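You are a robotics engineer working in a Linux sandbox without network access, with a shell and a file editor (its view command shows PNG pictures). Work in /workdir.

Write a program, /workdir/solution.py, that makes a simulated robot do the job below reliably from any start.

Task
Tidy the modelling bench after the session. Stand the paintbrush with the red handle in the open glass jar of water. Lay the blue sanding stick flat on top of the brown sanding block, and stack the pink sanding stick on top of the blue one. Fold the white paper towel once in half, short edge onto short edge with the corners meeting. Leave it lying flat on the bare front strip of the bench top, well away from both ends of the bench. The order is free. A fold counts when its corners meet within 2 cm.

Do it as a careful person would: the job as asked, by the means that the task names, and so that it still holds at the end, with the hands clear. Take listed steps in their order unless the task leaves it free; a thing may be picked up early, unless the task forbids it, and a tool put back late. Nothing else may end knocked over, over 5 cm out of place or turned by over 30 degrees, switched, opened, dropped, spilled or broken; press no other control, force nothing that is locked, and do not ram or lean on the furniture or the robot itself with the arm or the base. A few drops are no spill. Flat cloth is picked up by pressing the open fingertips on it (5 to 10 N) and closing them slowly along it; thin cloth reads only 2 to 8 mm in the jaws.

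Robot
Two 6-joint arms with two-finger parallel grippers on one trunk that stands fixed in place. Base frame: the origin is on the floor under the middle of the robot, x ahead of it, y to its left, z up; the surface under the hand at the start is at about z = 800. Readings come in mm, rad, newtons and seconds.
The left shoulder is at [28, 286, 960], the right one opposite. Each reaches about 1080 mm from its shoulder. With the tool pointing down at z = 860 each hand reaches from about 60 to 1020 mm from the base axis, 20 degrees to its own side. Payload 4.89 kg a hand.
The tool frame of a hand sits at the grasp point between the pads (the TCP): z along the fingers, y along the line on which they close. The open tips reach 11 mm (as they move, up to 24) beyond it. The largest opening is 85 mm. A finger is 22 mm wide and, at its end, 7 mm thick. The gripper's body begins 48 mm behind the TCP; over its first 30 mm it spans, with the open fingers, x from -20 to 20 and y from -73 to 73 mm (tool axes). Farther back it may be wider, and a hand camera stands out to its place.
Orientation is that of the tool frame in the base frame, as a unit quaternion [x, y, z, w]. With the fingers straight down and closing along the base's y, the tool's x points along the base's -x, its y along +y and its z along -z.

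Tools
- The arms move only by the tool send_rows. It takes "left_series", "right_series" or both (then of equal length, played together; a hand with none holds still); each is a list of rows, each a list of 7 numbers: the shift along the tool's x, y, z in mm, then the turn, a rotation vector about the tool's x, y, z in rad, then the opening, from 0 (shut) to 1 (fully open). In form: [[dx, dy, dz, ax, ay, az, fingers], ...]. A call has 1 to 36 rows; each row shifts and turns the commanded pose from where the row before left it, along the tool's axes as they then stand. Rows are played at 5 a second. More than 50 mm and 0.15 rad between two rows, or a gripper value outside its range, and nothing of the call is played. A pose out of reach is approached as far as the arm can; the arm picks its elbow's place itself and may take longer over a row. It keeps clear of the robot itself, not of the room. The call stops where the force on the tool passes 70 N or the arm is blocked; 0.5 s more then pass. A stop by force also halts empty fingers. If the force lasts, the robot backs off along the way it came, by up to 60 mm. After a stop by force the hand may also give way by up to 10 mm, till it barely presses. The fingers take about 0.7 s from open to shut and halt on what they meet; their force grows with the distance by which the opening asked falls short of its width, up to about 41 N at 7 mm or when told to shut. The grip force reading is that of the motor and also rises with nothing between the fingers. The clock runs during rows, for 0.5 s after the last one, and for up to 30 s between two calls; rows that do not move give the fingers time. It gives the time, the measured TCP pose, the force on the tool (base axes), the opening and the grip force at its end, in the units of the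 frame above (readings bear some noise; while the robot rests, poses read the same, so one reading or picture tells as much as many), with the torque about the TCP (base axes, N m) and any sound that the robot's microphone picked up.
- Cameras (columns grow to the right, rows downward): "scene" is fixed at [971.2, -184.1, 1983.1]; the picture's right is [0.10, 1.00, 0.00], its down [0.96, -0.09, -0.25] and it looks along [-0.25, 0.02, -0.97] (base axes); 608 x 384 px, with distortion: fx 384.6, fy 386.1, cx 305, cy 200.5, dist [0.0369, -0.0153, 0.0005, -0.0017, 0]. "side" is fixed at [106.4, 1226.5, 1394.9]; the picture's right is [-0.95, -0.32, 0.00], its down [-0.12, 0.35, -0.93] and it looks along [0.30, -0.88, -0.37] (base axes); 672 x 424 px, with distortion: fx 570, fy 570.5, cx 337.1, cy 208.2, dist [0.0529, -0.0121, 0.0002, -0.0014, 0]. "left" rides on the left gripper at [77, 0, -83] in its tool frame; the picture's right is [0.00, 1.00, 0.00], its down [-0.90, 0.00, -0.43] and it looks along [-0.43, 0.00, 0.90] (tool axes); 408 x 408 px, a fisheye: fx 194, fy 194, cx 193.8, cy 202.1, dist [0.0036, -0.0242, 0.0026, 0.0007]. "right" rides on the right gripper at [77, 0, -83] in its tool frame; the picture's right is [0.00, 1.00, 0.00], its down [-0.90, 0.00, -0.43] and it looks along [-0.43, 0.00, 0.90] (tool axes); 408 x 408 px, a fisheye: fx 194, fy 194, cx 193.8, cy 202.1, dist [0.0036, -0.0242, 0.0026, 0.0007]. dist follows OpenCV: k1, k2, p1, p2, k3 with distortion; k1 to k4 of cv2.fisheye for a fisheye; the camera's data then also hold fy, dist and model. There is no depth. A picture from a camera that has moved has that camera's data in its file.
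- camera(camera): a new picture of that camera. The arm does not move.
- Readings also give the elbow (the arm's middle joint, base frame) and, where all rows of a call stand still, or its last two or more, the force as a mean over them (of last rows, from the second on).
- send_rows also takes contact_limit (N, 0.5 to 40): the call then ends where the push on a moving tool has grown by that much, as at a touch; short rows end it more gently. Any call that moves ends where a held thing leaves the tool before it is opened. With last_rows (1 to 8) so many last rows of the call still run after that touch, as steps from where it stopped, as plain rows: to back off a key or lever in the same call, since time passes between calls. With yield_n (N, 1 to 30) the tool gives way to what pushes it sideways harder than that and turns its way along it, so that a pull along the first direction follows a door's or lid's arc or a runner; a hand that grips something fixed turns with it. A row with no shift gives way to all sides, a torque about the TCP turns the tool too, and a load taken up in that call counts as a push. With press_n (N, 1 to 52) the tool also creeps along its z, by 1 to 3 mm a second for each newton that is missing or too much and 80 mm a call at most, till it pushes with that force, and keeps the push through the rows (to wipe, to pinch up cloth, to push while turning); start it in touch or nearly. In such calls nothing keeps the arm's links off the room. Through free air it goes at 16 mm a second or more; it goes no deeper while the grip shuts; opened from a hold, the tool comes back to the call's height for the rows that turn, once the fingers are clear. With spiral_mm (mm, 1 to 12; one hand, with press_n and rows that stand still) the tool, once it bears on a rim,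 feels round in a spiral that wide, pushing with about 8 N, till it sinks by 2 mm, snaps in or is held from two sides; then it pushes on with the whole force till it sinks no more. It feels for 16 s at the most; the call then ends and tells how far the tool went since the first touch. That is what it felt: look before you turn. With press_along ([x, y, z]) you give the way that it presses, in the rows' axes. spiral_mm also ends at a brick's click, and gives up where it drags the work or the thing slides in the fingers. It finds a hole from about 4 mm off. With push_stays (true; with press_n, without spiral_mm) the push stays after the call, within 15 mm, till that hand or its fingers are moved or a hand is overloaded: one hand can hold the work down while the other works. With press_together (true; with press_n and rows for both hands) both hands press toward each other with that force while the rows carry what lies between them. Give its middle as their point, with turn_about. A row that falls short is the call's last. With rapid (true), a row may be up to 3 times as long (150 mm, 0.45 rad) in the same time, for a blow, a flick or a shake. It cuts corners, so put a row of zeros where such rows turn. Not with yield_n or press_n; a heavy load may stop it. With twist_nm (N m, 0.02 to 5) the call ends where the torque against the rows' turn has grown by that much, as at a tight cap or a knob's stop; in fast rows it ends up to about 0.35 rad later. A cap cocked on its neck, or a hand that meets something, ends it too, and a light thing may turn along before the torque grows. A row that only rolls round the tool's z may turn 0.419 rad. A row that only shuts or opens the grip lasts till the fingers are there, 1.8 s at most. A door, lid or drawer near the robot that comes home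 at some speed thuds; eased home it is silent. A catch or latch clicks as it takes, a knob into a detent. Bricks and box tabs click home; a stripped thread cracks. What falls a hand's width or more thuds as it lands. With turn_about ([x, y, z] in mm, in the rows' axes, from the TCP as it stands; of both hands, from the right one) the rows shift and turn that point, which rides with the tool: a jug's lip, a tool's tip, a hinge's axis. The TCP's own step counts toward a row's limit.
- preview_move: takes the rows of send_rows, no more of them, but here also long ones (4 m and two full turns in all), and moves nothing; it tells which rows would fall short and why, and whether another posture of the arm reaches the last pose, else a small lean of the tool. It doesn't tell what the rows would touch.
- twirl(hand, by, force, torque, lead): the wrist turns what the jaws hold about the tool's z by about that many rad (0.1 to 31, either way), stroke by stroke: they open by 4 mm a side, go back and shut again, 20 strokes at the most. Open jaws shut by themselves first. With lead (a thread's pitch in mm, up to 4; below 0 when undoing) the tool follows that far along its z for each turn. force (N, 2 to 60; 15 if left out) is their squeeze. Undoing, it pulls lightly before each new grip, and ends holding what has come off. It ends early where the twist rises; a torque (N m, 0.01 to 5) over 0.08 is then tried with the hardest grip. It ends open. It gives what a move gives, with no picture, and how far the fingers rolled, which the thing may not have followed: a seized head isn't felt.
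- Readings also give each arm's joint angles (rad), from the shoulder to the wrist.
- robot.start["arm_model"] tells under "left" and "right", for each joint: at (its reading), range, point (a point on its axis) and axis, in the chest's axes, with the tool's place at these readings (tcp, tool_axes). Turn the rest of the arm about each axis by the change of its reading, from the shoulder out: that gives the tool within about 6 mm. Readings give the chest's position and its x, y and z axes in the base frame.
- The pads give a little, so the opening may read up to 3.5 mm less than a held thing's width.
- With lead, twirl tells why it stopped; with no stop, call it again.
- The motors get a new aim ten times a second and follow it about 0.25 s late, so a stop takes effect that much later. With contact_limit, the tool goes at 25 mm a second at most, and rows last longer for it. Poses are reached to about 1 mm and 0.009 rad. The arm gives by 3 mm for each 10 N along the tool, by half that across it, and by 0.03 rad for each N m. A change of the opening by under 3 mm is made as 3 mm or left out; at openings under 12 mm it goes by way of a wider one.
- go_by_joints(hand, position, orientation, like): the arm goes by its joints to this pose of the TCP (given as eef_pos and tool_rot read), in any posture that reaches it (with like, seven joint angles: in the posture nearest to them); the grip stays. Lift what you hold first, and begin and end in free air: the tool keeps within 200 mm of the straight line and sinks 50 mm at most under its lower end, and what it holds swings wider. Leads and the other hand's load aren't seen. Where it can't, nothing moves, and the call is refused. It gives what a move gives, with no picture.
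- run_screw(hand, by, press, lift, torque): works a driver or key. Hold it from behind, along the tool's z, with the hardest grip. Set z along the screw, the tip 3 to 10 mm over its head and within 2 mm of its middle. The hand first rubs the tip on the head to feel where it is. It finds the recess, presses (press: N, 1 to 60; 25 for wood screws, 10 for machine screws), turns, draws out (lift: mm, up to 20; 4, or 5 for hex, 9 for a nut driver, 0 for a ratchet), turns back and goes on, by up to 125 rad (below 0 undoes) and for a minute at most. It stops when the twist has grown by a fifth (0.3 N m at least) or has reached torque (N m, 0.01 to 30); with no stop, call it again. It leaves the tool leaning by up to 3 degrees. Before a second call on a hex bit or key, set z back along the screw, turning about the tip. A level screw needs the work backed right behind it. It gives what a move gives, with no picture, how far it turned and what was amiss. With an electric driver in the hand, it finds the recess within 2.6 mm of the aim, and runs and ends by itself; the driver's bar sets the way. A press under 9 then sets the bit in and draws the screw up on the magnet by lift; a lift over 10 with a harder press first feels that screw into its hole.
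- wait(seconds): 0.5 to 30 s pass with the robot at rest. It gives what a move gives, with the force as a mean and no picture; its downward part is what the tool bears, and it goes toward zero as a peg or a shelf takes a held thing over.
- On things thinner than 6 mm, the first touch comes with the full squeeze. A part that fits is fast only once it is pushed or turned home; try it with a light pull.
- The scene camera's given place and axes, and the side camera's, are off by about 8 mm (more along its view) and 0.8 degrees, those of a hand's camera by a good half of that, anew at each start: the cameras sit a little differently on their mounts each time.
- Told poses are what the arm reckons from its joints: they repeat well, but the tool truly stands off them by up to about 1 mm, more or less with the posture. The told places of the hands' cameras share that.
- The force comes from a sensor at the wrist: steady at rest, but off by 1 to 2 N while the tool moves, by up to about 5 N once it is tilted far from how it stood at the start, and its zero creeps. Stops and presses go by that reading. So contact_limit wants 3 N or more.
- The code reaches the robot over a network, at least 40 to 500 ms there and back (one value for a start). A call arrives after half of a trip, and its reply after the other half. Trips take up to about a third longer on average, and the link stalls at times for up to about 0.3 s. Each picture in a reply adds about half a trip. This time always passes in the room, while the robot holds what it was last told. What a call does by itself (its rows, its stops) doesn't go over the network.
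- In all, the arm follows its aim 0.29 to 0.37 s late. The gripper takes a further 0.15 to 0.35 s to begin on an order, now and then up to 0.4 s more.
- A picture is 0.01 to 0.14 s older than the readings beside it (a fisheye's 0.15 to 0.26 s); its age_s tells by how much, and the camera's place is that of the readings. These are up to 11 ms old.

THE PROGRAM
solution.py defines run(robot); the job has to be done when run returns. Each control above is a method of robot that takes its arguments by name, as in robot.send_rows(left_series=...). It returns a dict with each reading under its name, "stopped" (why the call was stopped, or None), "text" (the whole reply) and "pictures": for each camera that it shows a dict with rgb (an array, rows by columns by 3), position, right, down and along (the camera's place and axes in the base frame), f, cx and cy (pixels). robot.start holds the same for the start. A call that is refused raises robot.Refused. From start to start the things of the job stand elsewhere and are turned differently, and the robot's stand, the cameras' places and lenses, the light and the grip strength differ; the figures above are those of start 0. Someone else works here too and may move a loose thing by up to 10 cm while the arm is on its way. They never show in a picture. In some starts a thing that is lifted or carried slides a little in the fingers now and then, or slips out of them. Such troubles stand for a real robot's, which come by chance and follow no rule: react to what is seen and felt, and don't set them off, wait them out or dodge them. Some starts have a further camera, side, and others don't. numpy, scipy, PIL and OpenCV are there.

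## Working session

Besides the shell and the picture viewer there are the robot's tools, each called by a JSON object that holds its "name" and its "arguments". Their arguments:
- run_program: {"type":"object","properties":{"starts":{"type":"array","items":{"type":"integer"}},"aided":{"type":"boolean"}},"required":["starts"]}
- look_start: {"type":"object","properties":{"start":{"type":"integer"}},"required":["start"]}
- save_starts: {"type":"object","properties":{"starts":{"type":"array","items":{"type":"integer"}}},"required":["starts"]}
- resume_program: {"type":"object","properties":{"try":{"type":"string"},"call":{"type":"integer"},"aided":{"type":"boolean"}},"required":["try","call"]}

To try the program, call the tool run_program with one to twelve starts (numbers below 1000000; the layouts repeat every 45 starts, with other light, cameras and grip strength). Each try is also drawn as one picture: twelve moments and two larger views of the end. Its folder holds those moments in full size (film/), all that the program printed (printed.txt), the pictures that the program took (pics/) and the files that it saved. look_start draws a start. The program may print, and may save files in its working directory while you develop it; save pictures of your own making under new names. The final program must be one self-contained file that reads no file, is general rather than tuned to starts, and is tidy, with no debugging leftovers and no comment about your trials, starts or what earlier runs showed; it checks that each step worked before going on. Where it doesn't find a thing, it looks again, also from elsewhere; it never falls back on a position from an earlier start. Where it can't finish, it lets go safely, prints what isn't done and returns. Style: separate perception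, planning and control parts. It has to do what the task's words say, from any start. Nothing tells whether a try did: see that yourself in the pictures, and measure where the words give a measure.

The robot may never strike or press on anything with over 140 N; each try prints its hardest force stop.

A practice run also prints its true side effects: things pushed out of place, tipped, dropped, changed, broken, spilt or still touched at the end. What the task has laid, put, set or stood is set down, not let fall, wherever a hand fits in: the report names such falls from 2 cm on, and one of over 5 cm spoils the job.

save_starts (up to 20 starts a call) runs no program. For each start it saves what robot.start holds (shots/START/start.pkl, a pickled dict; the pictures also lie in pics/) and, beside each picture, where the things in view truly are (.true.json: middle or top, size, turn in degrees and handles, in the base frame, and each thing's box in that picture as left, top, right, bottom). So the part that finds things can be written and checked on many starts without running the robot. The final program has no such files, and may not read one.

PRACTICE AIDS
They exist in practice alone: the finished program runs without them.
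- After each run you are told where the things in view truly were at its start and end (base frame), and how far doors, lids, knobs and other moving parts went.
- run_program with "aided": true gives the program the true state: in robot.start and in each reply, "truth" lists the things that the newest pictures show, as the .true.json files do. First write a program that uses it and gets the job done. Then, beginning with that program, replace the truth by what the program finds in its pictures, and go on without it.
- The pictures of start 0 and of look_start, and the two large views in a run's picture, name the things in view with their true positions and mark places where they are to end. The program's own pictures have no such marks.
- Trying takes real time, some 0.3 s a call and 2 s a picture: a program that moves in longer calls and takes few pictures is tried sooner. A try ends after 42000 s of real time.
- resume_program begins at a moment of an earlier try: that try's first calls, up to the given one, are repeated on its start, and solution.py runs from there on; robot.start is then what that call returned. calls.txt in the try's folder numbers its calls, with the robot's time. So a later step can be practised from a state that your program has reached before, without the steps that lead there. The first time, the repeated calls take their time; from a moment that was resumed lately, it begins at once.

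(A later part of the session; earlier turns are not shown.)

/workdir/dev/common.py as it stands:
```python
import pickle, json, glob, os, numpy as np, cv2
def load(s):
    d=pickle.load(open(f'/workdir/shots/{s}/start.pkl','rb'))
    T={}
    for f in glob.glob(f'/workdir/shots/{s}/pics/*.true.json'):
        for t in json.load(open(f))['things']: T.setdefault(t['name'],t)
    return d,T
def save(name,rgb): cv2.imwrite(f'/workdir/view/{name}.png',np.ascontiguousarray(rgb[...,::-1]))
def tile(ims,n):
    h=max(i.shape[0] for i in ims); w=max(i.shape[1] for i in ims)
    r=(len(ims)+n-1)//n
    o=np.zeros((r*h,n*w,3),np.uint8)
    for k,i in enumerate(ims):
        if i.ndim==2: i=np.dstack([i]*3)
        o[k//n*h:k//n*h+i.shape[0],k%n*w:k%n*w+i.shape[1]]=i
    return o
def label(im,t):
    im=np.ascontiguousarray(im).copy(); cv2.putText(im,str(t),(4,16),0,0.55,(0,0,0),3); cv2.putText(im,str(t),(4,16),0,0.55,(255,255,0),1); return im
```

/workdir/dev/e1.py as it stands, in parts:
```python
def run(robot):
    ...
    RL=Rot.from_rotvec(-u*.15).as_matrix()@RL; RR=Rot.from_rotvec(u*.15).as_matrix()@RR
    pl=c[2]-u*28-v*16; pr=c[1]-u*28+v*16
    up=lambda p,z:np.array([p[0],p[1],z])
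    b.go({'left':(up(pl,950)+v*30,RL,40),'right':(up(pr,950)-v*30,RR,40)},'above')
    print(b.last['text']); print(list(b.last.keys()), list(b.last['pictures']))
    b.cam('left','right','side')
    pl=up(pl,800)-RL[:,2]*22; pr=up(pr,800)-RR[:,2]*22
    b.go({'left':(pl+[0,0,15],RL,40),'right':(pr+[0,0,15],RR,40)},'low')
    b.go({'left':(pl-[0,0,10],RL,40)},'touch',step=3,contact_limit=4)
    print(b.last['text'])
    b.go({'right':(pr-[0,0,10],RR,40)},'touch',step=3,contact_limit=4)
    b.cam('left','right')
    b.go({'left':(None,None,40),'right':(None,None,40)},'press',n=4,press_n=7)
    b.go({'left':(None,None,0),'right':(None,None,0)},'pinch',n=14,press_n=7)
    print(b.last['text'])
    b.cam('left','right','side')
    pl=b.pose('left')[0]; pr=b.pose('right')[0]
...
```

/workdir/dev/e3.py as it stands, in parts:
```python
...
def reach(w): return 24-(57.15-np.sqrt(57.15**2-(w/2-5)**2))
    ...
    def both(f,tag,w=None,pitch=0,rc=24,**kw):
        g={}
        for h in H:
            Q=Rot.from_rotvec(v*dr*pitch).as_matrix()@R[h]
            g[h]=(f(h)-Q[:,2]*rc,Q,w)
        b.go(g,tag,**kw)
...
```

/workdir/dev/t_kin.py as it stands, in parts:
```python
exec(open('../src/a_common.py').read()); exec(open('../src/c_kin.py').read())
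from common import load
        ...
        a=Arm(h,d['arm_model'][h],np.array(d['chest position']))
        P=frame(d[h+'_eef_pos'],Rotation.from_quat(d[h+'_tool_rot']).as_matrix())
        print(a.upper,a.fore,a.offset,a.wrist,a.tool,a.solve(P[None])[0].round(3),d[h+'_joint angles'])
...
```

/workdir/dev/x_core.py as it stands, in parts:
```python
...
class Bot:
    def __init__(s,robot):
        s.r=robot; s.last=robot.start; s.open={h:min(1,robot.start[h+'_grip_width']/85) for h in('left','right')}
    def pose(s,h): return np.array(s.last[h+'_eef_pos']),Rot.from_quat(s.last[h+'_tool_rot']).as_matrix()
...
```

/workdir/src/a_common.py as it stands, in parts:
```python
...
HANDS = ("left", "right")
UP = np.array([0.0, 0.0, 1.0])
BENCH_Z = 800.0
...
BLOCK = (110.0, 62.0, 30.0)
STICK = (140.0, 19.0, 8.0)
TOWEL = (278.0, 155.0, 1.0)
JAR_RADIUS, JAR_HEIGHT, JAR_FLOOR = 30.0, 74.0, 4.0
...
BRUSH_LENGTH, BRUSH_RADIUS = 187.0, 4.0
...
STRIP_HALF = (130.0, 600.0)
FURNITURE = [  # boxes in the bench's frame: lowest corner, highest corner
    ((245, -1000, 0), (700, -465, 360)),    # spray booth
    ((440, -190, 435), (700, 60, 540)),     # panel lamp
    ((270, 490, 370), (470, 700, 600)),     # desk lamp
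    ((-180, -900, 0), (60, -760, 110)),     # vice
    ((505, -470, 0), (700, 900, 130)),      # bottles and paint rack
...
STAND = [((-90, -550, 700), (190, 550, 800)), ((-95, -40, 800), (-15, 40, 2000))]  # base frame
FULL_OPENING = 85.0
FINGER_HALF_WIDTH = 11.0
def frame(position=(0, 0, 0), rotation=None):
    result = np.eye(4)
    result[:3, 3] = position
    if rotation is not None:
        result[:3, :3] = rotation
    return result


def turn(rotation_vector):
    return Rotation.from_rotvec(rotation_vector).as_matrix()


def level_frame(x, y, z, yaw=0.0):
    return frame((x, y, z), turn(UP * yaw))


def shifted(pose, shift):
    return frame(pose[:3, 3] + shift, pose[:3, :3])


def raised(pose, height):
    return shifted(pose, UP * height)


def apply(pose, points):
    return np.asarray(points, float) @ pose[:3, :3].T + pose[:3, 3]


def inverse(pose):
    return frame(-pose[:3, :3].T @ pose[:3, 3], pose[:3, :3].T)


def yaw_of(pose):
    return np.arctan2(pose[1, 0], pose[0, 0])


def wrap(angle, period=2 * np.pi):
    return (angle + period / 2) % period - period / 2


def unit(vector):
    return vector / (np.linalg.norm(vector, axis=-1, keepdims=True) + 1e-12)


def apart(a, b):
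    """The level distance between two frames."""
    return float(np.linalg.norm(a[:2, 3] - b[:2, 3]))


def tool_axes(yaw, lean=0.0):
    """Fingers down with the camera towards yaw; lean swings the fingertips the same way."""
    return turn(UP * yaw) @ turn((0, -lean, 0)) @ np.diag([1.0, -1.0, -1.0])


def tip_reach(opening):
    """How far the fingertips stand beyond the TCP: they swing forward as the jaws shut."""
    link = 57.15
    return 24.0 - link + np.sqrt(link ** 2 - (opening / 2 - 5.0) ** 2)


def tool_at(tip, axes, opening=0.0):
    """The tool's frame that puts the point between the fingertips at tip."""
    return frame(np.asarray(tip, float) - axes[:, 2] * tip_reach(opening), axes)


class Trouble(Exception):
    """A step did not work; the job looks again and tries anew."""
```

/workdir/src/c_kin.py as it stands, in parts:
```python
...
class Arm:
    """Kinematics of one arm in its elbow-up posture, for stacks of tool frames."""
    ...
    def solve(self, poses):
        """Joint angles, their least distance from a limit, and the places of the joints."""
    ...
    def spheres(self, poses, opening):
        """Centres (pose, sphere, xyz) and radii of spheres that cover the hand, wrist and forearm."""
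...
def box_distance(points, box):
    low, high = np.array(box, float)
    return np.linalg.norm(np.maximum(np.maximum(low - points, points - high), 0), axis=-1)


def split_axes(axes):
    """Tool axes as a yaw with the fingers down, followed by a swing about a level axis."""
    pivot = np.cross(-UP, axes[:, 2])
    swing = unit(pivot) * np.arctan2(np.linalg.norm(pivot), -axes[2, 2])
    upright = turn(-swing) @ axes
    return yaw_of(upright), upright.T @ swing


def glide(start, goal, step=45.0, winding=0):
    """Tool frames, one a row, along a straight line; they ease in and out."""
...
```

```bash
df -h /workdir | tail -1; cd /workdir/src && cat > c_plan.py <<'EOF'
class Planner:
    """Chooses grasps, places and routes that the arms can reach and that keep clear of the room."""

    def __init__(self, start):
        chest = np.array(start["chest position"])
        self.arms = {hand: Arm(hand, start["arm_model"][hand], chest) for hand in HANDS}
        self.bench = None
        self.jar = None
        self.brush_in_jar = False

    def home(self, hand):
        """Where a hand waits, clear of the other arm's work."""
        side = self.arms[hand].side
        return frame((400, side * 470, BENCH_Z + 270), tool_axes(np.pi - side * 0.4))

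    def clearance(self, hand, poses, opening, load=(), other=None):
        """For each pose, how far arm and load stay from everything; negative if it is out of reach."""
        poses = np.asarray(poses)
        arm = self.arms[hand]
        centres, radii = arm.spheres(poses, opening)
        gaps = [np.where(radii > 12, centres[..., 2] - BENCH_Z + 10, np.inf)]
        if len(load):
            carried = np.einsum("nij,kj->nki", poses[:, :3, :3], load) + poses[:, None, :3, 3]
            centres, radii = np.concatenate([centres, carried], 1), np.r_[radii, np.full(len(load), 10.0)]
            gaps[0] = np.pad(gaps[0], ((0, 0), (0, len(load))), constant_values=np.inf)
        gaps += [box_distance(centres, box) for box in STAND]
        if self.bench is not None:
            on_bench = apply(inverse(self.bench), centres)
            gaps += [box_distance(on_bench, box) for box in FURNITURE]
        if self.jar is not None:
            off = centres - self.jar[:3, 3]
            beside = np.linalg.norm(off[..., :2], axis=-1)
            gaps.append(np.hypot(np.maximum(beside - JAR_RADIUS, 0), np.maximum(off[..., 2] - JAR_HEIGHT, 0)) + 8)
            if self.brush_in_jar:
                gaps.append(np.hypot(np.maximum(beside - 90, 0), np.maximum(off[..., 2] - BRUSH_LENGTH, 0)))
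        if other is not None:
            their_centres, their_radii = self.arms[other_hand(hand)].spheres(other[None], FULL_OPENING)
            between = np.linalg.norm(centres[:, :, None] - their_centres[0], axis=-1) - their_radii
            gaps.append(between.min(-1))
        gap = (np.minimum.reduce(gaps) - radii).min(1)
        return np.where(arm.solve(poses)[1] > 0.04, gap, -1000.0)

    def penalty(self, hand, poses, opening):
        """A cost for working at these poses: nothing where there is room, endless where there is none."""
        gap = self.clearance(hand, poses, opening).min()
        slack = self.arms[hand].solve(np.asarray(poses))[1].min()
        return np.inf if gap < 10 else max(0, 30 - gap) / 10 + max(0, 0.3 - slack) * 4

    def route(self, hand, start, goal, opening, step, load=(), other=None, floor=95.0):
        """Tool frames from start to goal: up to a safe height, across, and down."""
        def at_height(pose, height):
            lowest = apply(pose, [(0, 0, tip_reach(opening)), *load])[:, 2].min()
            return raised(pose, max(0.0, BENCH_Z + height - lowest))

        needed = min(12.0, self.clearance(hand, [start, goal], opening, load, other).min() - 3)
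        if needed < -100:
            needed = 0.0
        for height, detour in itertools.product((floor, 150, 220), (False, True)):
            stops = [start, at_height(start, height), at_height(goal, height), goal]
            if detour:
                middle = (stops[1][:3, 3] + stops[2][:3, 3]) / 2
                middle[:2] = 480, np.clip(middle[1], -300, 300)
                stops.insert(2, at_height(frame(middle, tool_axes(np.pi)), height))
            legs = [self.leg(hand, a, b, step) for a, b in zip(stops, stops[1:]) if np.abs(a - b).max() > 1e-3]
            if not legs:
                return np.array([goal])
            if all(leg is not None for leg in legs):
                track = np.concatenate(legs)
                if self.clearance(hand, track, opening, load, other).min() >= needed:
                    return track
        raise Trouble(f"no free way for the {hand} hand")

    def leg(self, hand, start, goal, step):
        """A straight move that turns the hand the way round which its last joint allows."""
        for winding in (0, 1, -1):
            track = glide(start, goal, step, winding)
            spin = self.arms[hand].solve(np.concatenate([start[None], track]))[0][:, 5]
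            if np.abs(np.diff(spin)).max() < 1.0:
                return track
        return None

    def viewpoint(self, hand, point, height=220.0, yaw=np.pi):
        """A pose from which the hand's camera looks down on point, its fingers out of the way."""
        options = []
        for swing, lean, back in itertools.product(np.arange(-6, 6) * np.pi / 6, (0, 0.25, 0.5), (0, 60, 120, 200)):
            camera_side = turn(UP * (yaw + swing))[:, 0]
            towards_base = unit((self.arms[hand].base - point) * (1, 1, 0))
            tip = np.r_[point[:2], BENCH_Z + height] + towards_base * back - camera_side * 25
            outward = -np.sign(camera_side @ towards_base)
            options.append((abs(swing) * 0.5 + lean * 2 + back / 60, tool_at(tip, tool_axes(yaw + swing, outward * lean))))
        gaps = self.clearance(hand, [pose for _, pose in options], FULL_OPENING)
        usable = [option for option, gap in zip(options, gaps) if gap > 25]
        if not usable:
            raise Trouble(f"no place for the {hand} hand to look from")
        return min(usable, key=lambda option: option[0])[1]

    # ---- sanding sticks

    def stick_move(self, hand, stick, places, limit=np.inf):
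        """The cheapest (cost, grasp, place) by which hand takes stick to one of the (cost, frame) places."""
        best = (limit, None, None)
        for cost, grasp in stick_grasps():
            if cost >= best[0]:
                break
            cost += self.penalty(hand, hover_and_down(stick @ grasp), STICK_OPENING)
            if cost < best[0]:
                extra, place = self.stick_place(hand, grasp, places, best[0] - cost)
                if place is not None:
                    best = (cost + extra, grasp, place)
        return best if best[1] is not None else None

    def stick_place(self, hand, grasp, places, limit=np.inf):
        """The cheapest (cost, frame) of the places that hand reaches with a stick held by grasp."""
        places = [(cost, place) for cost, place in places if cost < limit]
        best = (limit, None)
        if places:
            reached = self.clearance(hand, [place @ grasp for _, place in places], STICK_OPENING) > 0
            for cost, place in itertools.compress(places, reached):
                if cost < best[0]:
                    cost += self.penalty(hand, hover_and_down(place @ grasp), STICK_OPENING)
                    best = min(best, (cost, place), key=lambda option: option[0])
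        return best

    def relay_places(self, in_the_way):
        """Free places on the bench, left of the middle, where one hand can leave a stick for the other."""
        places = []
        for x, y, yaw in itertools.product((0, -50, 50), (200, 250, 300, 350), np.arange(12) * np.pi / 6):
            place = self.bench @ level_frame(x, y, 0, yaw)
            outline = apply(place, footprint(STICK))
            on_bench = apply(inverse(self.bench), outline)
            free = all(np.linalg.norm(outline[:, None] - points, axis=-1).min() > 35 for points in in_the_way)
            if free and np.abs(on_bench[:, 0]).max() < STRIP_HALF[0]:
                places.append((abs(x) / 200 + (y - 200) / 150, place))
        return sorted(places, key=lambda option: option[0])

    def stick_errand(self, stick, places, in_the_way):
        """(hand, grasp, relay): straight to one of the places if a hand can, else first to a relay place."""
        direct = [(move[0], hand, move[1]) for hand in HANDS if (move := self.stick_move(hand, stick, places))]
        best = min(direct, key=lambda option: option[0], default=(np.inf, None, None)) + (None,)
        if best[0] > RELAY_COST:
            for cost, relay in self.relay_places(in_the_way):
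                if RELAY_COST + cost >= best[0]:
                    break
                there = self.stick_move("left", stick, [(0, relay)], best[0] - RELAY_COST - cost)
                onward = there and self.stick_move("right", relay, places, best[0] - RELAY_COST - cost - there[0])
                if onward:
                    best = (RELAY_COST + cost + there[0] + onward[0], "left", there[1], relay)
        if best[1] is None:
            raise Trouble("no hand can move the stick")
        return best[1:]

    # ---- brush

    def brush_errand(self, brush):
        """(hand, grasp) that picks up the brush so that it can then be stood in the jar."""
        best = (np.inf, None, None)
        for hand, (cost, grasp, aligned) in itertools.product(HANDS[::-1], brush_grasps()):
            cost += 3.0 * (hand == "left")
            if cost < best[0]:
                cost += self.penalty(hand, hover_and_down(brush @ grasp), BRUSH_OPENING)
            if cost < best[0]:
                cost += self.dip_heading(hand, aligned)[0]
                best = min(best, (cost, hand, grasp), key=lambda option: option[0])
        if best[1] is None:
            raise Trouble("no hand can take the brush to the jar")
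        return best[1:]

    def dip_heading(self, hand, grasp):
        """(cost, heading): the side from which the hand best stands the brush in the jar."""
        towards_base = self.arms[hand].base - self.jar[:3, 3]
        options = []
        for swing in np.arange(-11, 12) * np.pi / 12:
            heading = np.arctan2(towards_base[1], towards_base[0]) + swing
            poses = [brush_in_jar(self.jar, heading, stage) @ grasp for stage in DIP_STAGES]
            options.append((abs(swing) * 0.3 + self.penalty(hand, poses + [backed_off(poses[-1], 50)], BRUSH_OPENING), heading))
        return min(options)


STICK_OPENING, BRUSH_OPENING = 44.0, 30.0
RELAY_COST = 2.5
# The brush on its way into the jar: its tip's offset from the jar's axis and height, and its slant.
DIP_STAGES = [(0, JAR_HEIGHT + 35, 0.33), (0, JAR_HEIGHT - 5, 0.33), (14, 22, 0.36), (15, JAR_FLOOR + 4, 0.40)]


def other_hand(hand):
    return HANDS[1 - HANDS.index(hand)]


def hover_and_down(pose):
    return [raised(pose, 80), pose]


def backed_off(pose, distance):
    return shifted(pose, -pose[:3, 2] * distance)


def footprint(size, spacing=10.0):
    """Points that cover the underside of a thing."""
    xs, ys = (np.linspace(-side / 2, side / 2, int(side / spacing) + 2) for side in size[:2])
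    return np.array([(x, y, 0.0) for x in xs for y in ys])


def low_grasp(x, floor, yaw, lean, width):
    """The tool's frame, in a lying thing's frame, with the fingertips' lowest corners just above its floor."""
    return tool_at((x, 0, floor + 0.5 + FINGER_HALF_WIDTH * abs(np.sin(lean))), tool_axes(yaw, lean), width)


def stick_grasps():
    """(cost, grasp) by rising cost. Leaning the tool along the stick lengthens the arm's reach."""
    grasps = [(abs(lean) * (3 if lean > 0 else 5) + abs(back) / 30,
               level_frame(0, 0, 0, end) @ low_grasp(-back, 0, 0, lean, STICK[1]))
              for end in (0, np.pi) for lean in (0, 0.15, 0.3, 0.45, 0.6, -0.15, -0.3) for back in (0, 18, -18, 36)]
    return sorted(grasps, key=lambda option: option[0])


def places_on_block(block):
    """(cost, frame) for a stick on the middle of the block, best along it."""
    top = raised(block, BLOCK[2])
    return sorted(((abs(np.sin(yaw)) * 2.5, top @ level_frame(0, 0, 0, yaw)) for yaw in np.arange(36) * np.pi / 18),
                  key=lambda option: option[0])


def places_on_stick(stick):
    return [(0.0, raised(stick, STICK[2]) @ level_frame(0, 0, 0, yaw)) for yaw in (0, np.pi)]


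def brush_grasps():
    """(cost, grasp, the same once the jaws have lined the brush up), camera towards the bristles."""
    grasps = [(abs(lean - 0.35) * 3 + abs(back - 118) / 12 + abs(skew) * 6,
               low_grasp(-back, -BRUSH_RADIUS, skew, lean, 6), low_grasp(-back, -BRUSH_RADIUS, 0, lean, 6))
              for lean in (0.35, 0.18, 0, 0.55) for back in (118, 108, 132) for skew in (0, 0.15, -0.15, 0.3, -0.3)]
    return sorted(grasps, key=lambda option: option[0])


def brush_in_jar(jar, heading, stage):
    offset, height, slant = stage
    around = turn(UP * heading)
    return frame(jar[:3, 3] + around @ (offset, 0, height), around @ turn((0, np.pi / 2 - slant, 0)))


EOF
cat > d_control.py <<'EOF'
# ======================================================================================
# 4. Control
# ======================================================================================

class Hands:
    """Moves the arms along tracks of tool frames and works the grippers."""

    def __init__(self, robot, planner):
        self.robot, self.planner = robot, planner
        self.state = robot.start
        self.asked = {hand: min(self.width(hand), FULL_OPENING) for hand in HANDS}

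    def pose(self, hand):
        return tool_pose(self.state, hand)

    def width(self, hand):
        return self.state[hand + "_grip_width"]

    def play(self, tracks, openings=None, **options):
        """Plays a track for each given hand, together, while the openings change evenly. Tells why it stopped."""
        count = max(len(track) for track in tracks.values())
        grips = {hand: np.linspace(self.asked[hand], (openings or {}).get(hand, self.asked[hand]), count + 1)[1:]
                 for hand in tracks}
        for first in range(0, count, 36):
            rows = {hand + "_series": [] for hand in tracks}
            for hand, track in tracks.items():
                before = self.pose(hand)
                for index in range(first, min(first + 36, count)):
                    after = track[min(index, len(track) - 1)]
                    self.asked[hand] = grips[hand][index]
                    rows[hand + "_series"].append(row_between(before, after, self.asked[hand]))
                    before = after
            try:
                self.state = self.robot.send_rows(**rows, **options)
            except self.robot.Refused as refusal:
                raise Trouble(f"a move was refused: {refusal}") from refusal
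            if self.state["stopped"]:
                return self.state["stopped"]
        return None

    def follow(self, tracks, openings=None):
        """Plays tracks through free air and makes sure that the hands have arrived."""
        stopped = self.play(tracks, openings)
        if stopped:
            raise Trouble(stopped)
        for hand, track in tracks.items():
            if np.linalg.norm(self.pose(hand)[:3, 3] - track[-1][:3, 3]) > 8:
                raise Trouble(f"the {hand} hand fell short")

    def line(self, goals, step=25.0, opening=None):
        """Straight moves of one hand or both."""
        self.follow({hand: glide(self.pose(hand), goal, step) for hand, goal in goals.items()},
                    None if opening is None else dict.fromkeys(goals, opening))

    def travel(self, goals, opening=None, load=(), floor=95.0):
        """Takes hands to far poses over the things on the bench; load is what a single hand carries."""
        tracks = {}
        for hand, goal in goals.items():
            other = goals.get(other_hand(hand), self.pose(other_hand(hand)))
            widest = self.width(hand) if opening is None else max(opening, self.width(hand))
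            tracks[hand] = self.planner.route(hand, self.pose(hand), goal, widest, 35.0 if len(load) else 45.0,
                                              load, other, floor)
        self.follow(tracks, None if opening is None else dict.fromkeys(goals, opening))

    def make_room(self, hand):
        """Sends the other hand home."""
        other = other_hand(hand)
        if apart(self.pose(other), self.planner.home(other)) > 30:
            self.travel({other: self.planner.home(other)})

    def grip(self, hands, opening, rows=1):
        self.follow({hand: [self.pose(hand)] * rows for hand in hands}, dict.fromkeys(hands, opening))

    def feel_down(self, hand, depth, force=3.5):
        """Lowers the hand slowly until it touches something; tells whether it did."""
        start = self.pose(hand)
        track = [raised(start, -down) for down in np.linspace(0, depth, int(depth / 2.5) + 2)[1:]]
        stopped = self.play({hand: track}, contact_limit=force)
        if stopped and "force" not in stopped:
            raise Trouble(stopped)
        return bool(stopped)


def row_between(before, after, opening):
    step = inverse(before) @ after
    return [*map(float, step[:3, 3]), *map(float, Rotation.from_matrix(step[:3, :3]).as_rotvec()),
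            float(np.clip(opening / FULL_OPENING, 0, 1))]


EOF
cat > e_job.py <<'EOF'
# ======================================================================================
# 5. The job
# ======================================================================================

class Job:
    def __init__(self, robot):
        self.planner = Planner(robot.start)
        self.hands = Hands(robot, self.planner)
        self.eyes = Eyes(robot, self.planner)
        self.seen = {}

    def survey(self):
        planner, hands, eyes = self.planner, self.hands, self.eyes
        planner.bench = eyes.bench()
        for swing, height, back in ((0, 230, 0), (1.9, 160, 30), (-1.9, 160, 30)):
            goals = {}
            for hand, y in (("left", 235), ("right", -125)):
                spot = apply(planner.bench, (190 - back, y, height))
                side = planner.arms[hand].side
                goals[hand] = tool_at(spot, tool_axes(np.pi - side * (0.2 + swing)))
            hands.travel(goals, FULL_OPENING)
            eyes.look(*HANDS)
        eyes.look("scene")
        hands.travel({hand: planner.viewpoint(hand, apply(planner.bench, (0, y, 0)), 250)
                      for hand, y in (("left", 380), ("right", -330))})
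        eyes.look("left", "right", "scene")
        for name in ("blue", "pink", "block", "jar", "brush", "towel"):
            self.seen[name] = eyes.find(name)
        planner.jar = self.seen["jar"]

    def pick(self, hand, name, grasp, opening, width, squeeze):
        hands, eyes = self.hands, self.eyes
        hands.make_room(hand)
        hands.travel({hand: raised(self.seen[name] @ grasp, 85)}, opening + 15)
        for height in (85, 22):
            if height < 85:
                hands.line({hand: raised(self.seen[name] @ grasp, height)}, opening=opening)
            eyes.look(hand)
            before, self.seen[name] = self.seen[name], eyes.find(name)
            if apart(before @ grasp, self.seen[name] @ grasp) > 12 or abs(wrap(yaw_of(before) - yaw_of(self.seen[name]))) > 0.2:
                raise Trouble(f"the {name} has moved")
        goal = self.seen[name] @ grasp
        hands.line({hand: raised(goal, 5)}, step=12)
        hands.feel_down(hand, 13)
        advance = (tip_reach(width) - tip_reach(opening)) * -goal[2, 2]
        print("touch", name, (hands.pose(hand)[2, 3] + advance + 0.5 - goal[2, 3]).round(1))
        hands.line({hand: raised(hands.pose(hand), advance + 0.3)})
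        hands.follow({hand: [raised(hands.pose(hand), 0.01 * k) for k in range(8)]}, {hand: squeeze})
        hands.grip([hand], squeeze, 2)
        print("width", name, hands.width(hand))
        hands.line({hand: raised(hands.pose(hand), 30)}, step=12)
        eyes.look(hand)
        if hands.width(hand) < width - 4:
            raise Trouble("missed")
        return eyes.held(name, hand)

    def move_stick(self, name):
        hands, planner, eyes = self.hands, self.planner, self.eyes
        base = "block" if name == "blue" else "blue"
        places = lambda: (places_on_block if name == "blue" else places_on_stick)(self.seen[base])
        others = [apply(self.seen["towel"], footprint(TOWEL)), apply(self.seen["pink" if name == "blue" else "blue"], footprint(STICK))]
        hand, grasp, relay = planner.stick_errand(self.seen[name], places(), others)
        print(name, hand, "relay" if relay is not None else "direct", split_axes(grasp[:3, :3])[1].round(2), grasp[:3, 3].round())
        grasp = self.pick(hand, name, grasp, STICK_OPENING, STICK[1], 11.0)
        load = apply(inverse(grasp), [(x, 0, 4) for x in (-65, -35, 35, 65)])
        if relay is None:
            place = planner.stick_place(hand, grasp, places())[1]
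            goal = place @ grasp
            aside = goal[:3, 1] * 38 - unit(goal[:3, 0] * (1, 1, 0)) * 35 + UP * 55
            hands.travel({hand: shifted(goal, aside)}, load=load)
            eyes.look(hand)
            self.seen[base] = eyes.find(base)
            grasp = eyes.held(name, hand)
            place = planner.stick_place(hand, grasp, places())[1]
            hands.line({hand: raised(place @ grasp, 20)}, step=20)
        else:
            place = relay
            hands.travel({hand: raised(place @ grasp, 20)}, load=load, floor=50)
        eyes.look(hand)
        grasp = eyes.held(name, hand)
        hands.line({hand: raised(place @ grasp, 4)}, step=10)
        touched = hands.feel_down(hand, 10)
        print("set down", touched, (hands.pose(hand)[2, 3] - (place @ grasp)[2, 3]).round(1))
        hands.grip([hand], 34)
        hands.line({hand: raised(hands.pose(hand), 70)}, opening=60)
        eyes.look(hand)
        self.seen[name] = eyes.find(name)
        print("placed", (inverse(place) @ self.seen[name])[:3, 3].round(1))
        return relay is None

    def stand_brush(self):
        hands, planner, eyes = self.hands, self.planner, self.eyes
        hands.make_room("right")
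        hands.travel({"right": planner.viewpoint("right", self.seen["jar"][:3, 3], 150)}, FULL_OPENING)
        eyes.look("right")
        hand, grasp = planner.brush_errand(self.seen["brush"])
        print("brush", hand, split_axes(grasp[:3, :3]), grasp[:3, 3].round())
        grasp = self.pick(hand, "brush", grasp, BRUSH_OPENING, 6, 0.0)
        load = apply(inverse(grasp), [(x, 0, 0) for x in np.linspace(-180, -5, 7)])
        heading = planner.dip_heading(hand, grasp)[1]
        stage = lambda k: brush_in_jar(planner.jar, heading, DIP_STAGES[k]) @ grasp
        hands.travel({hand: stage(0)}, load=load)
        eyes.look(hand, "scene")
        planner.jar = eyes.find("jar")
        hands.line({hand: raised(stage(0), -22)})
        eyes.look(hand)
        hands.line({hand: stage(1)}, step=12)
        hands.line({hand: stage(2)}, step=12)
        eyes.look(hand)
        hands.line({hand: stage(3)}, step=8)
        print("dip", hands.feel_down(hand, 9, 3), hands.pose(hand)[2, 3] - stage(3)[2, 3])
        eyes.look(hand)
        hands.grip([hand], 20, 2)
        eyes.look(hand)
        hands.line({hand: backed_off(hands.pose(hand), 50)}, step=15)
        hands.line({hand: raised(hands.pose(hand), 50)}, opening=70)
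        eyes.look(hand, "scene")
        planner.brush_in_jar = True
        hands.travel({hand: planner.home(hand)})
        eyes.look(hand, "scene")


def run(robot):
    job = Job(robot)
    job.survey()
    for step in (lambda: job.move_stick("blue"), lambda: job.move_stick("pink"), lambda: job.stand_brush() or True):
        for _ in range(5):
            try:
                if step():
                    break
            except Trouble as trouble:
                print("TROUBLE", trouble)
                for hand in HANDS:
                    job.eyes.look(hand)
                    job.hands.line({hand: raised(job.hands.pose(hand), max(0, 920 - job.hands.pose(hand)[2, 3]))})
                job.eyes.look("left", "right", "scene")
                for name in job.seen:
                    job.seen[name] = job.eyes.find(name)
EOF
cd ../dev && cat > truth_eyes.py <<'EOF'
NAMES={'blue':'medium sanding stick','pink':'fine sanding stick','block':'coarse sanding block','jar':'rinse jar','brush':'wide brush','towel':'paper towel'}
def tool_pose(state,hand): return frame(state[hand+'_eef_pos'],Rotation.from_quat(state[hand+'_tool_rot']).as_matrix())
def true_frame(name,t):
    if name=='towel':
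        c=np.array(t['own_corners']); e=c[1]-c[0]+c[2]-c[3]; m=c.mean(0)
        return level_frame(m[0],m[1],800,np.arctan2(e[1],e[0]))
    f=level_frame(*t['centre'],np.radians(t['yaw']))
    if name=='brush': return f@frame((BRUSH_LENGTH/2,0,0))
    return raised(f,-t['size'][2]/2)
class Eyes:
    def __init__(s,robot,planner):
        s.robot=robot; s.T={t['name']:t for t in robot.start['truth']}; s.state=robot.start
    def bench(s): return frame(s.T['bench front']['top'])
    def look(s,*cams):
        for c in cams:
            s.state=s.robot.camera(camera=c); s.T.update({t['name']:t for t in s.state['truth']})
    def find(s,name): return true_frame(name,s.T[NAMES[name]])
    def held(s,name,hand): return inverse(s.find(name))@tool_pose(s.state,hand)
EOF
cat > logger.py <<'EOF'


import pickle as _pickle, time as _time
class _Logged:
    def __init__(s,robot):
        s._r=robot; s.start=robot.start; s.Refused=robot.Refused; s.log=[('start',{},s._strip(robot.start))]; s.t0=_time.time()
    def _strip(s,r):
        r=dict(r); r.pop('text',None); r['pictures']={c:{k:v for k,v in p.items() if k!='rgb'} for c,p in r.get('pictures',{}).items()}; return r
    def __getattr__(s,n):
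        f=getattr(s._r,n)
        def g(**kw):
            r=f(**kw); x=s._strip(r); x['real']=_time.time()-s.t0; s.log.append((n,kw,x)); return r
        return g
_run=run
def run(robot):
    r=_Logged(robot)
    try: _run(r)
    finally: _pickle.dump(r.log,open('log.pkl','wb')); print('real',round(_time.time()-r.t0),'cpu',round(_time.process_time()))
EOF
cat > fake.py <<'EOF'
# kinematic stand-in for the robot, for checking plans offline with the true places
import sys,time,copy
from common import load
src=''.join(open(f).read() for f in ['../src/a_common.py','truth_eyes.py','../src/c_kin.py','../src/c_plan.py','../src/d_control.py','../src/e_job.py'])
exec(src)
class Fake:
    class Refused(Exception): pass
    def __init__(s,n):
        d,T=load(n); s.st=dict(d); s.T=copy.deepcopy(T); s.held={}; s.rows=0
        s.P={h:tool_pose(d,h) for h in HANDS}; s.start=s.reply()
    def reply(s,stopped=None):
        for h in HANDS:
            s.st[h+'_eef_pos']=s.P[h][:3,3].copy(); s.st[h+'_tool_rot']=Rotation.from_matrix(s.P[h][:3,:3]).as_quat()
        for h,(n,G) in s.held.items():
            F=s.P[h]@G; s.T[n]['centre']=F[:3,3].tolist(); s.T[n]['yaw']=np.degrees(yaw_of(F))
        s.st['truth']=copy.deepcopy(list(s.T.values())); s.st['stopped']=stopped; return dict(s.st)
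    def camera(s,camera): return s.reply()
    def send_rows(s,**kw):
        if 'contact_limit' in kw:
            h=[h for h in HANDS if h+'_series' in kw][0]; s.P[h]=raised(s.P[h],-4); return s.reply('force')
        s.rows+=max(len(kw.get(h+'_series',[])) for h in HANDS)+3
        for h in HANDS:
            for r in kw.get(h+'_series',[]):
                assert np.linalg.norm(r[:3])<=50 and np.linalg.norm(r[3:6])<=.15,r
                s.P[h]=s.P[h]@frame(r[:3],turn(r[3:6])); w=r[6]*85
                if w<19 and h not in s.held:
                    for n in NAMES.values():
                        t=s.T[n]
                        if 'size' in t and np.linalg.norm(t['centre']-s.P[h][:3,3])<55 and t['size'][2]<10: s.held[h]=(n,inverse(s.P[h])@level_frame(*t['centre'],np.radians(t['yaw'])))
                if w>19.5 and h in s.held: s.reply(); del s.held[h]
                s.st[h+'_grip_width']=max(w,s.T[s.held[h][0]]['size'][1]) if h in s.held else w
        return s.reply()
import io,contextlib
for n in map(int,sys.argv[1:]):
    f=Fake(n); t=time.time(); o=io.StringIO()
    with contextlib.redirect_stdout(o):
        try: run(f)
        except Trouble as e: print('TROUBLE fatal',e)
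    print(n,'%.1fs sim %ds'%(time.time()-t,f.rows/5),' | '.join(l for l in o.getvalue().splitlines() if l.split()[0] in('blue','pink','brush','TROUBLE')).replace('array','').replace('np.float64','')[:330])
EOF
sed -i 's/print(name, hand, "relay" if relay is not None else "direct", .*/print(name, hand[0], "relay" if relay is not None else "direct", "%.2f %d" % (split_axes(grasp[:3, :3])[1][1], grasp[0, 3]))/; s/print("brush", hand, split_axes.*/print("brush", hand[0], "%.2f %.2f %d" % (split_axes(grasp[:3, :3])[0], split_axes(grasp[:3, :3])[1][1], grasp[0, 3]))/' ../src/e_job.py
python3 fake.py $(seq 0 44)
```

```text
/dev/vda        252G  1.8G   80G   3% /
0 1.8s sim 145s blue r direct 0.30 7 | pink l relay 0.00 0 | pink r direct 0.30 -7 | brush r 0.00 0.35 -126
1 0.3s sim 99s blue r direct -0.15 3 | pink r direct -0.30 7 | brush r 0.00 0.35 -126
2 0.2s sim 111s blue r direct 0.00 0 | pink r direct 0.00 0 | brush r 0.00 0.35 -126
3 0.3s sim 103s blue l direct 0.30 7 | pink r direct 0.00 0 | brush r 0.00 0.35 -126
4 0.7s sim 95s blue r direct 0.00 0 | pink r direct 0.60 -13 | TROUBLE no free way for the right hand | pink r direct 0.60 -13 | TROUBLE no free way for the right hand | pink r direct 0.60 -13 | TROUBLE no free way for the right hand | pink r direct 0.60 -13 | TROUBLE no free way for the right hand | pink r direct 0.60 -13 | TROUBLE no free wa
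5 0.5s sim 136s blue r direct 0.30 7 | pink r direct 0.00 0 | TROUBLE no free way for the right hand | pink r direct 0.00 0 | TROUBLE no free way for the right hand | pink r direct 0.15 -3 | brush r 0.00 0.35 -126
6 0.5s sim 113s blue r direct 0.45 10 | pink r direct -0.30 -25 | brush r 0.00 0.35 -126
7 0.6s sim 139s blue r direct 0.45 10 | pink l relay 0.00 0 | pink r direct 0.00 0 | brush r 0.00 0.18 -122
8 0.3s sim 109s blue r direct 0.00 18 | pink r direct 0.00 -18 | brush l 0.00 0.35 -126
9 0.3s sim 105s blue r direct 0.00 0 | pink l direct 0.30 7 | brush r 0.00 0.35 -126
10 0.2s sim 99s blue r direct 0.15 3 | pink r direct 0.00 0 | brush r 0.30 0.55 -129
11 4.5s sim 140s blue r direct 0.60 -13 | pink l relay 0.00 0 | pink r direct 0.60 13 | brush r 0.00 0.35 -126
12 0.2s sim 97s blue r direct 0.00 0 | pink r direct 0.00 0 | brush r 0.00 0.35 -126
13 0.6s sim 134s blue l relay 0.00 0 | blue r direct 0.00 0 | pink r direct 0.00 0 | brush r 0.00 0.35 -126
14 0.6s sim 133s blue l relay 0.00 0 | blue r direct 0.00 0 | pink r direct 0.15 -3 | brush r 0.00 0.35 -126
15 1.7s sim 91s blue r direct 0.60 -31 | TROUBLE no free way for the right hand | blue r direct 0.60 -31 | TROUBLE no free way for the right hand | blue r direct 0.60 -31 | TROUBLE no free way for the right hand | blue r direct 0.60 -31 | TROUBLE no free way for the right hand | blue r direct 0.60 -31 | TROUBLE no free way for the right hand | 
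16 0.3s sim 106s blue r direct 0.60 -13 | pink r direct 0.00 0 | brush r 0.00 0.35 -126
17 0.3s sim 117s blue l direct 0.60 13 | pink r direct 0.15 3 | brush r 0.00 0.35 -126
18 2.0s sim 142s blue r direct 0.30 -7 | TROUBLE no free way for the right hand | blue l relay 0.00 0 | TROUBLE the blue has moved | blue r direct 0.30 -7 | pink r direct 0.30 -7 | brush r 0.00 0.35 -126
19 1.6s sim 143s blue r direct 0.30 -7 | pink l relay 0.00 0 | pink r direct 0.30 -7 | brush r 0.00 0.35 -126
20 0.9s sim 119s blue r direct 0.60 -13 | pink r direct 0.60 -13 | brush r 0.00 0.35 -126
21 0.3s sim 111s blue r direct 0.45 10 | pink l direct 0.45 10 | brush r 0.00 0.35 -126
22 0.9s sim 127s blue l relay 0.00 0 | blue r direct 0.30 -7 | pink r direct 0.30 7 | brush r 0.00 0.35 -126
23 0.4s sim 113s blue r direct 0.45 10 | pink r direct 0.15 3 | brush r 0.00 0.35 -126
24 0.4s sim 109s blue r direct 0.45 -10 | pink r direct 0.45 -10 | brush r 0.00 0.35 -126
25 0.3s sim 113s blue l direct 0.15 -3 | pink l direct 0.15 3 | brush r 0.00 0.35 -126
26 0.6s sim 145s blue r direct -0.15 -21 | pink l direct 0.30 -7 | brush l 0.00 0.35 -126 | TROUBLE no free way for the left hand | brush l 0.00 0.35 -126 | TROUBLE the brush has moved | brush r 0.00 0.35 -126
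27 0.6s sim 124s blue r direct 0.30 -7 | pink r direct -0.30 -7 | TROUBLE no free way for the right hand | pink r direct -0.30 -7 | brush r 0.00 0.18 -122
28 0.5s sim 116s blue r direct 0.30 7 | TROUBLE no free way for the right hand | blue r direct 0.45 10 | pink r direct 0.00 0 | brush l 0.00 0.35 -126
29 0.7s sim 141s blue l direct 0.45 10 | pink r direct 0.00 0 | TROUBLE no free way for the right hand | pink r direct 0.00 0 | TROUBLE no free way for the right hand | pink r direct 0.00 0 | TROUBLE no free way for the right hand | pink r direct 0.00 0 | TROUBLE no free way for the right hand | pink r direct 0.00 0 | TROUBLE no free way for the
30 0.6s sim 156s blue l direct 0.00 0 | pink r direct 0.30 -7 | TROUBLE no free way for the right hand | pink r direct 0.45 -10 | brush l 0.00 0.35 -126 | TROUBLE no free way for the left hand | brush r 0.00 0.00 -118 | TROUBLE the brush has moved | brush l 0.00 0.35 -126
31 0.3s sim 104s blue r direct 0.00 0 | pink r direct 0.00 0 | brush r 0.00 0.35 -126
32 0.2s sim 105s blue l direct 0.00 0 | pink l direct 0.00 0 | brush r 0.00 0.35 -126
33 0.2s sim 101s blue l direct 0.30 7 | pink r direct 0.00 0 | brush r 0.00 0.55 -130
34 0.5s sim 121s blue r direct 0.00 0 | pink l relay 0.00 0 | pink r direct 0.00 0 | brush r 0.00 0.35 -126
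35 0.3s sim 103s blue r direct 0.00 0 | pink l direct 0.60 13 | brush r 0.00 0.35 -126
36 0.4s sim 101s blue r direct 0.30 7 | pink r direct 0.30 -7 | brush r 0.00 0.35 -126
37 0.3s sim 107s blue l direct 0.15 -3 | pink l direct 0.15 -3 | brush r 0.00 0.35 -126
38 0.5s sim 125s blue r direct 0.30 -7 | TROUBLE no free way for the right hand | blue r direct 0.60 -13 | pink l direct 0.60 13 | brush r 0.00 0.00 -118
39 0.8s sim 124s blue r direct 0.45 10 | TROUBLE no free way for the right hand | blue l relay 0.00 0 | TROUBLE the blue has moved | blue r direct 0.00 0 | pink r direct 0.00 0 | brush r 0.00 0.35 -126
40 0.3s sim 102s blue l direct 0.45 10 | pink r direct 0.00 0 | brush r 0.00 0.35 -126
41 3.4s sim 142s blue r direct 0.60 -49 | TROUBLE missed | blue r direct 0.60 -49 | TROUBLE missed | blue r direct 0.60 -49 | TROUBLE missed | blue r direct 0.60 -49 | TROUBLE missed | blue r direct 0.60 -49 | TROUBLE missed | pink l direct 0.00 0 | brush r 0.00 0.35 -126
42 0.3s sim 96s blue r direct 0.30 -7 | pink r direct 0.00 0 | brush r 0.00 0.35 -126
43 0.3s sim 111s blue l direct 0.45 10 | pink r direct 0.45 -10 | brush r 0.00 0.35 -126
44 0.4s sim 122s blue r direct 0.30 7 | TROUBLE no free way for the right hand | blue r direct 0.45 10 | pink r direct 0.00 0 | brush r 0.00 0.35 -126
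```

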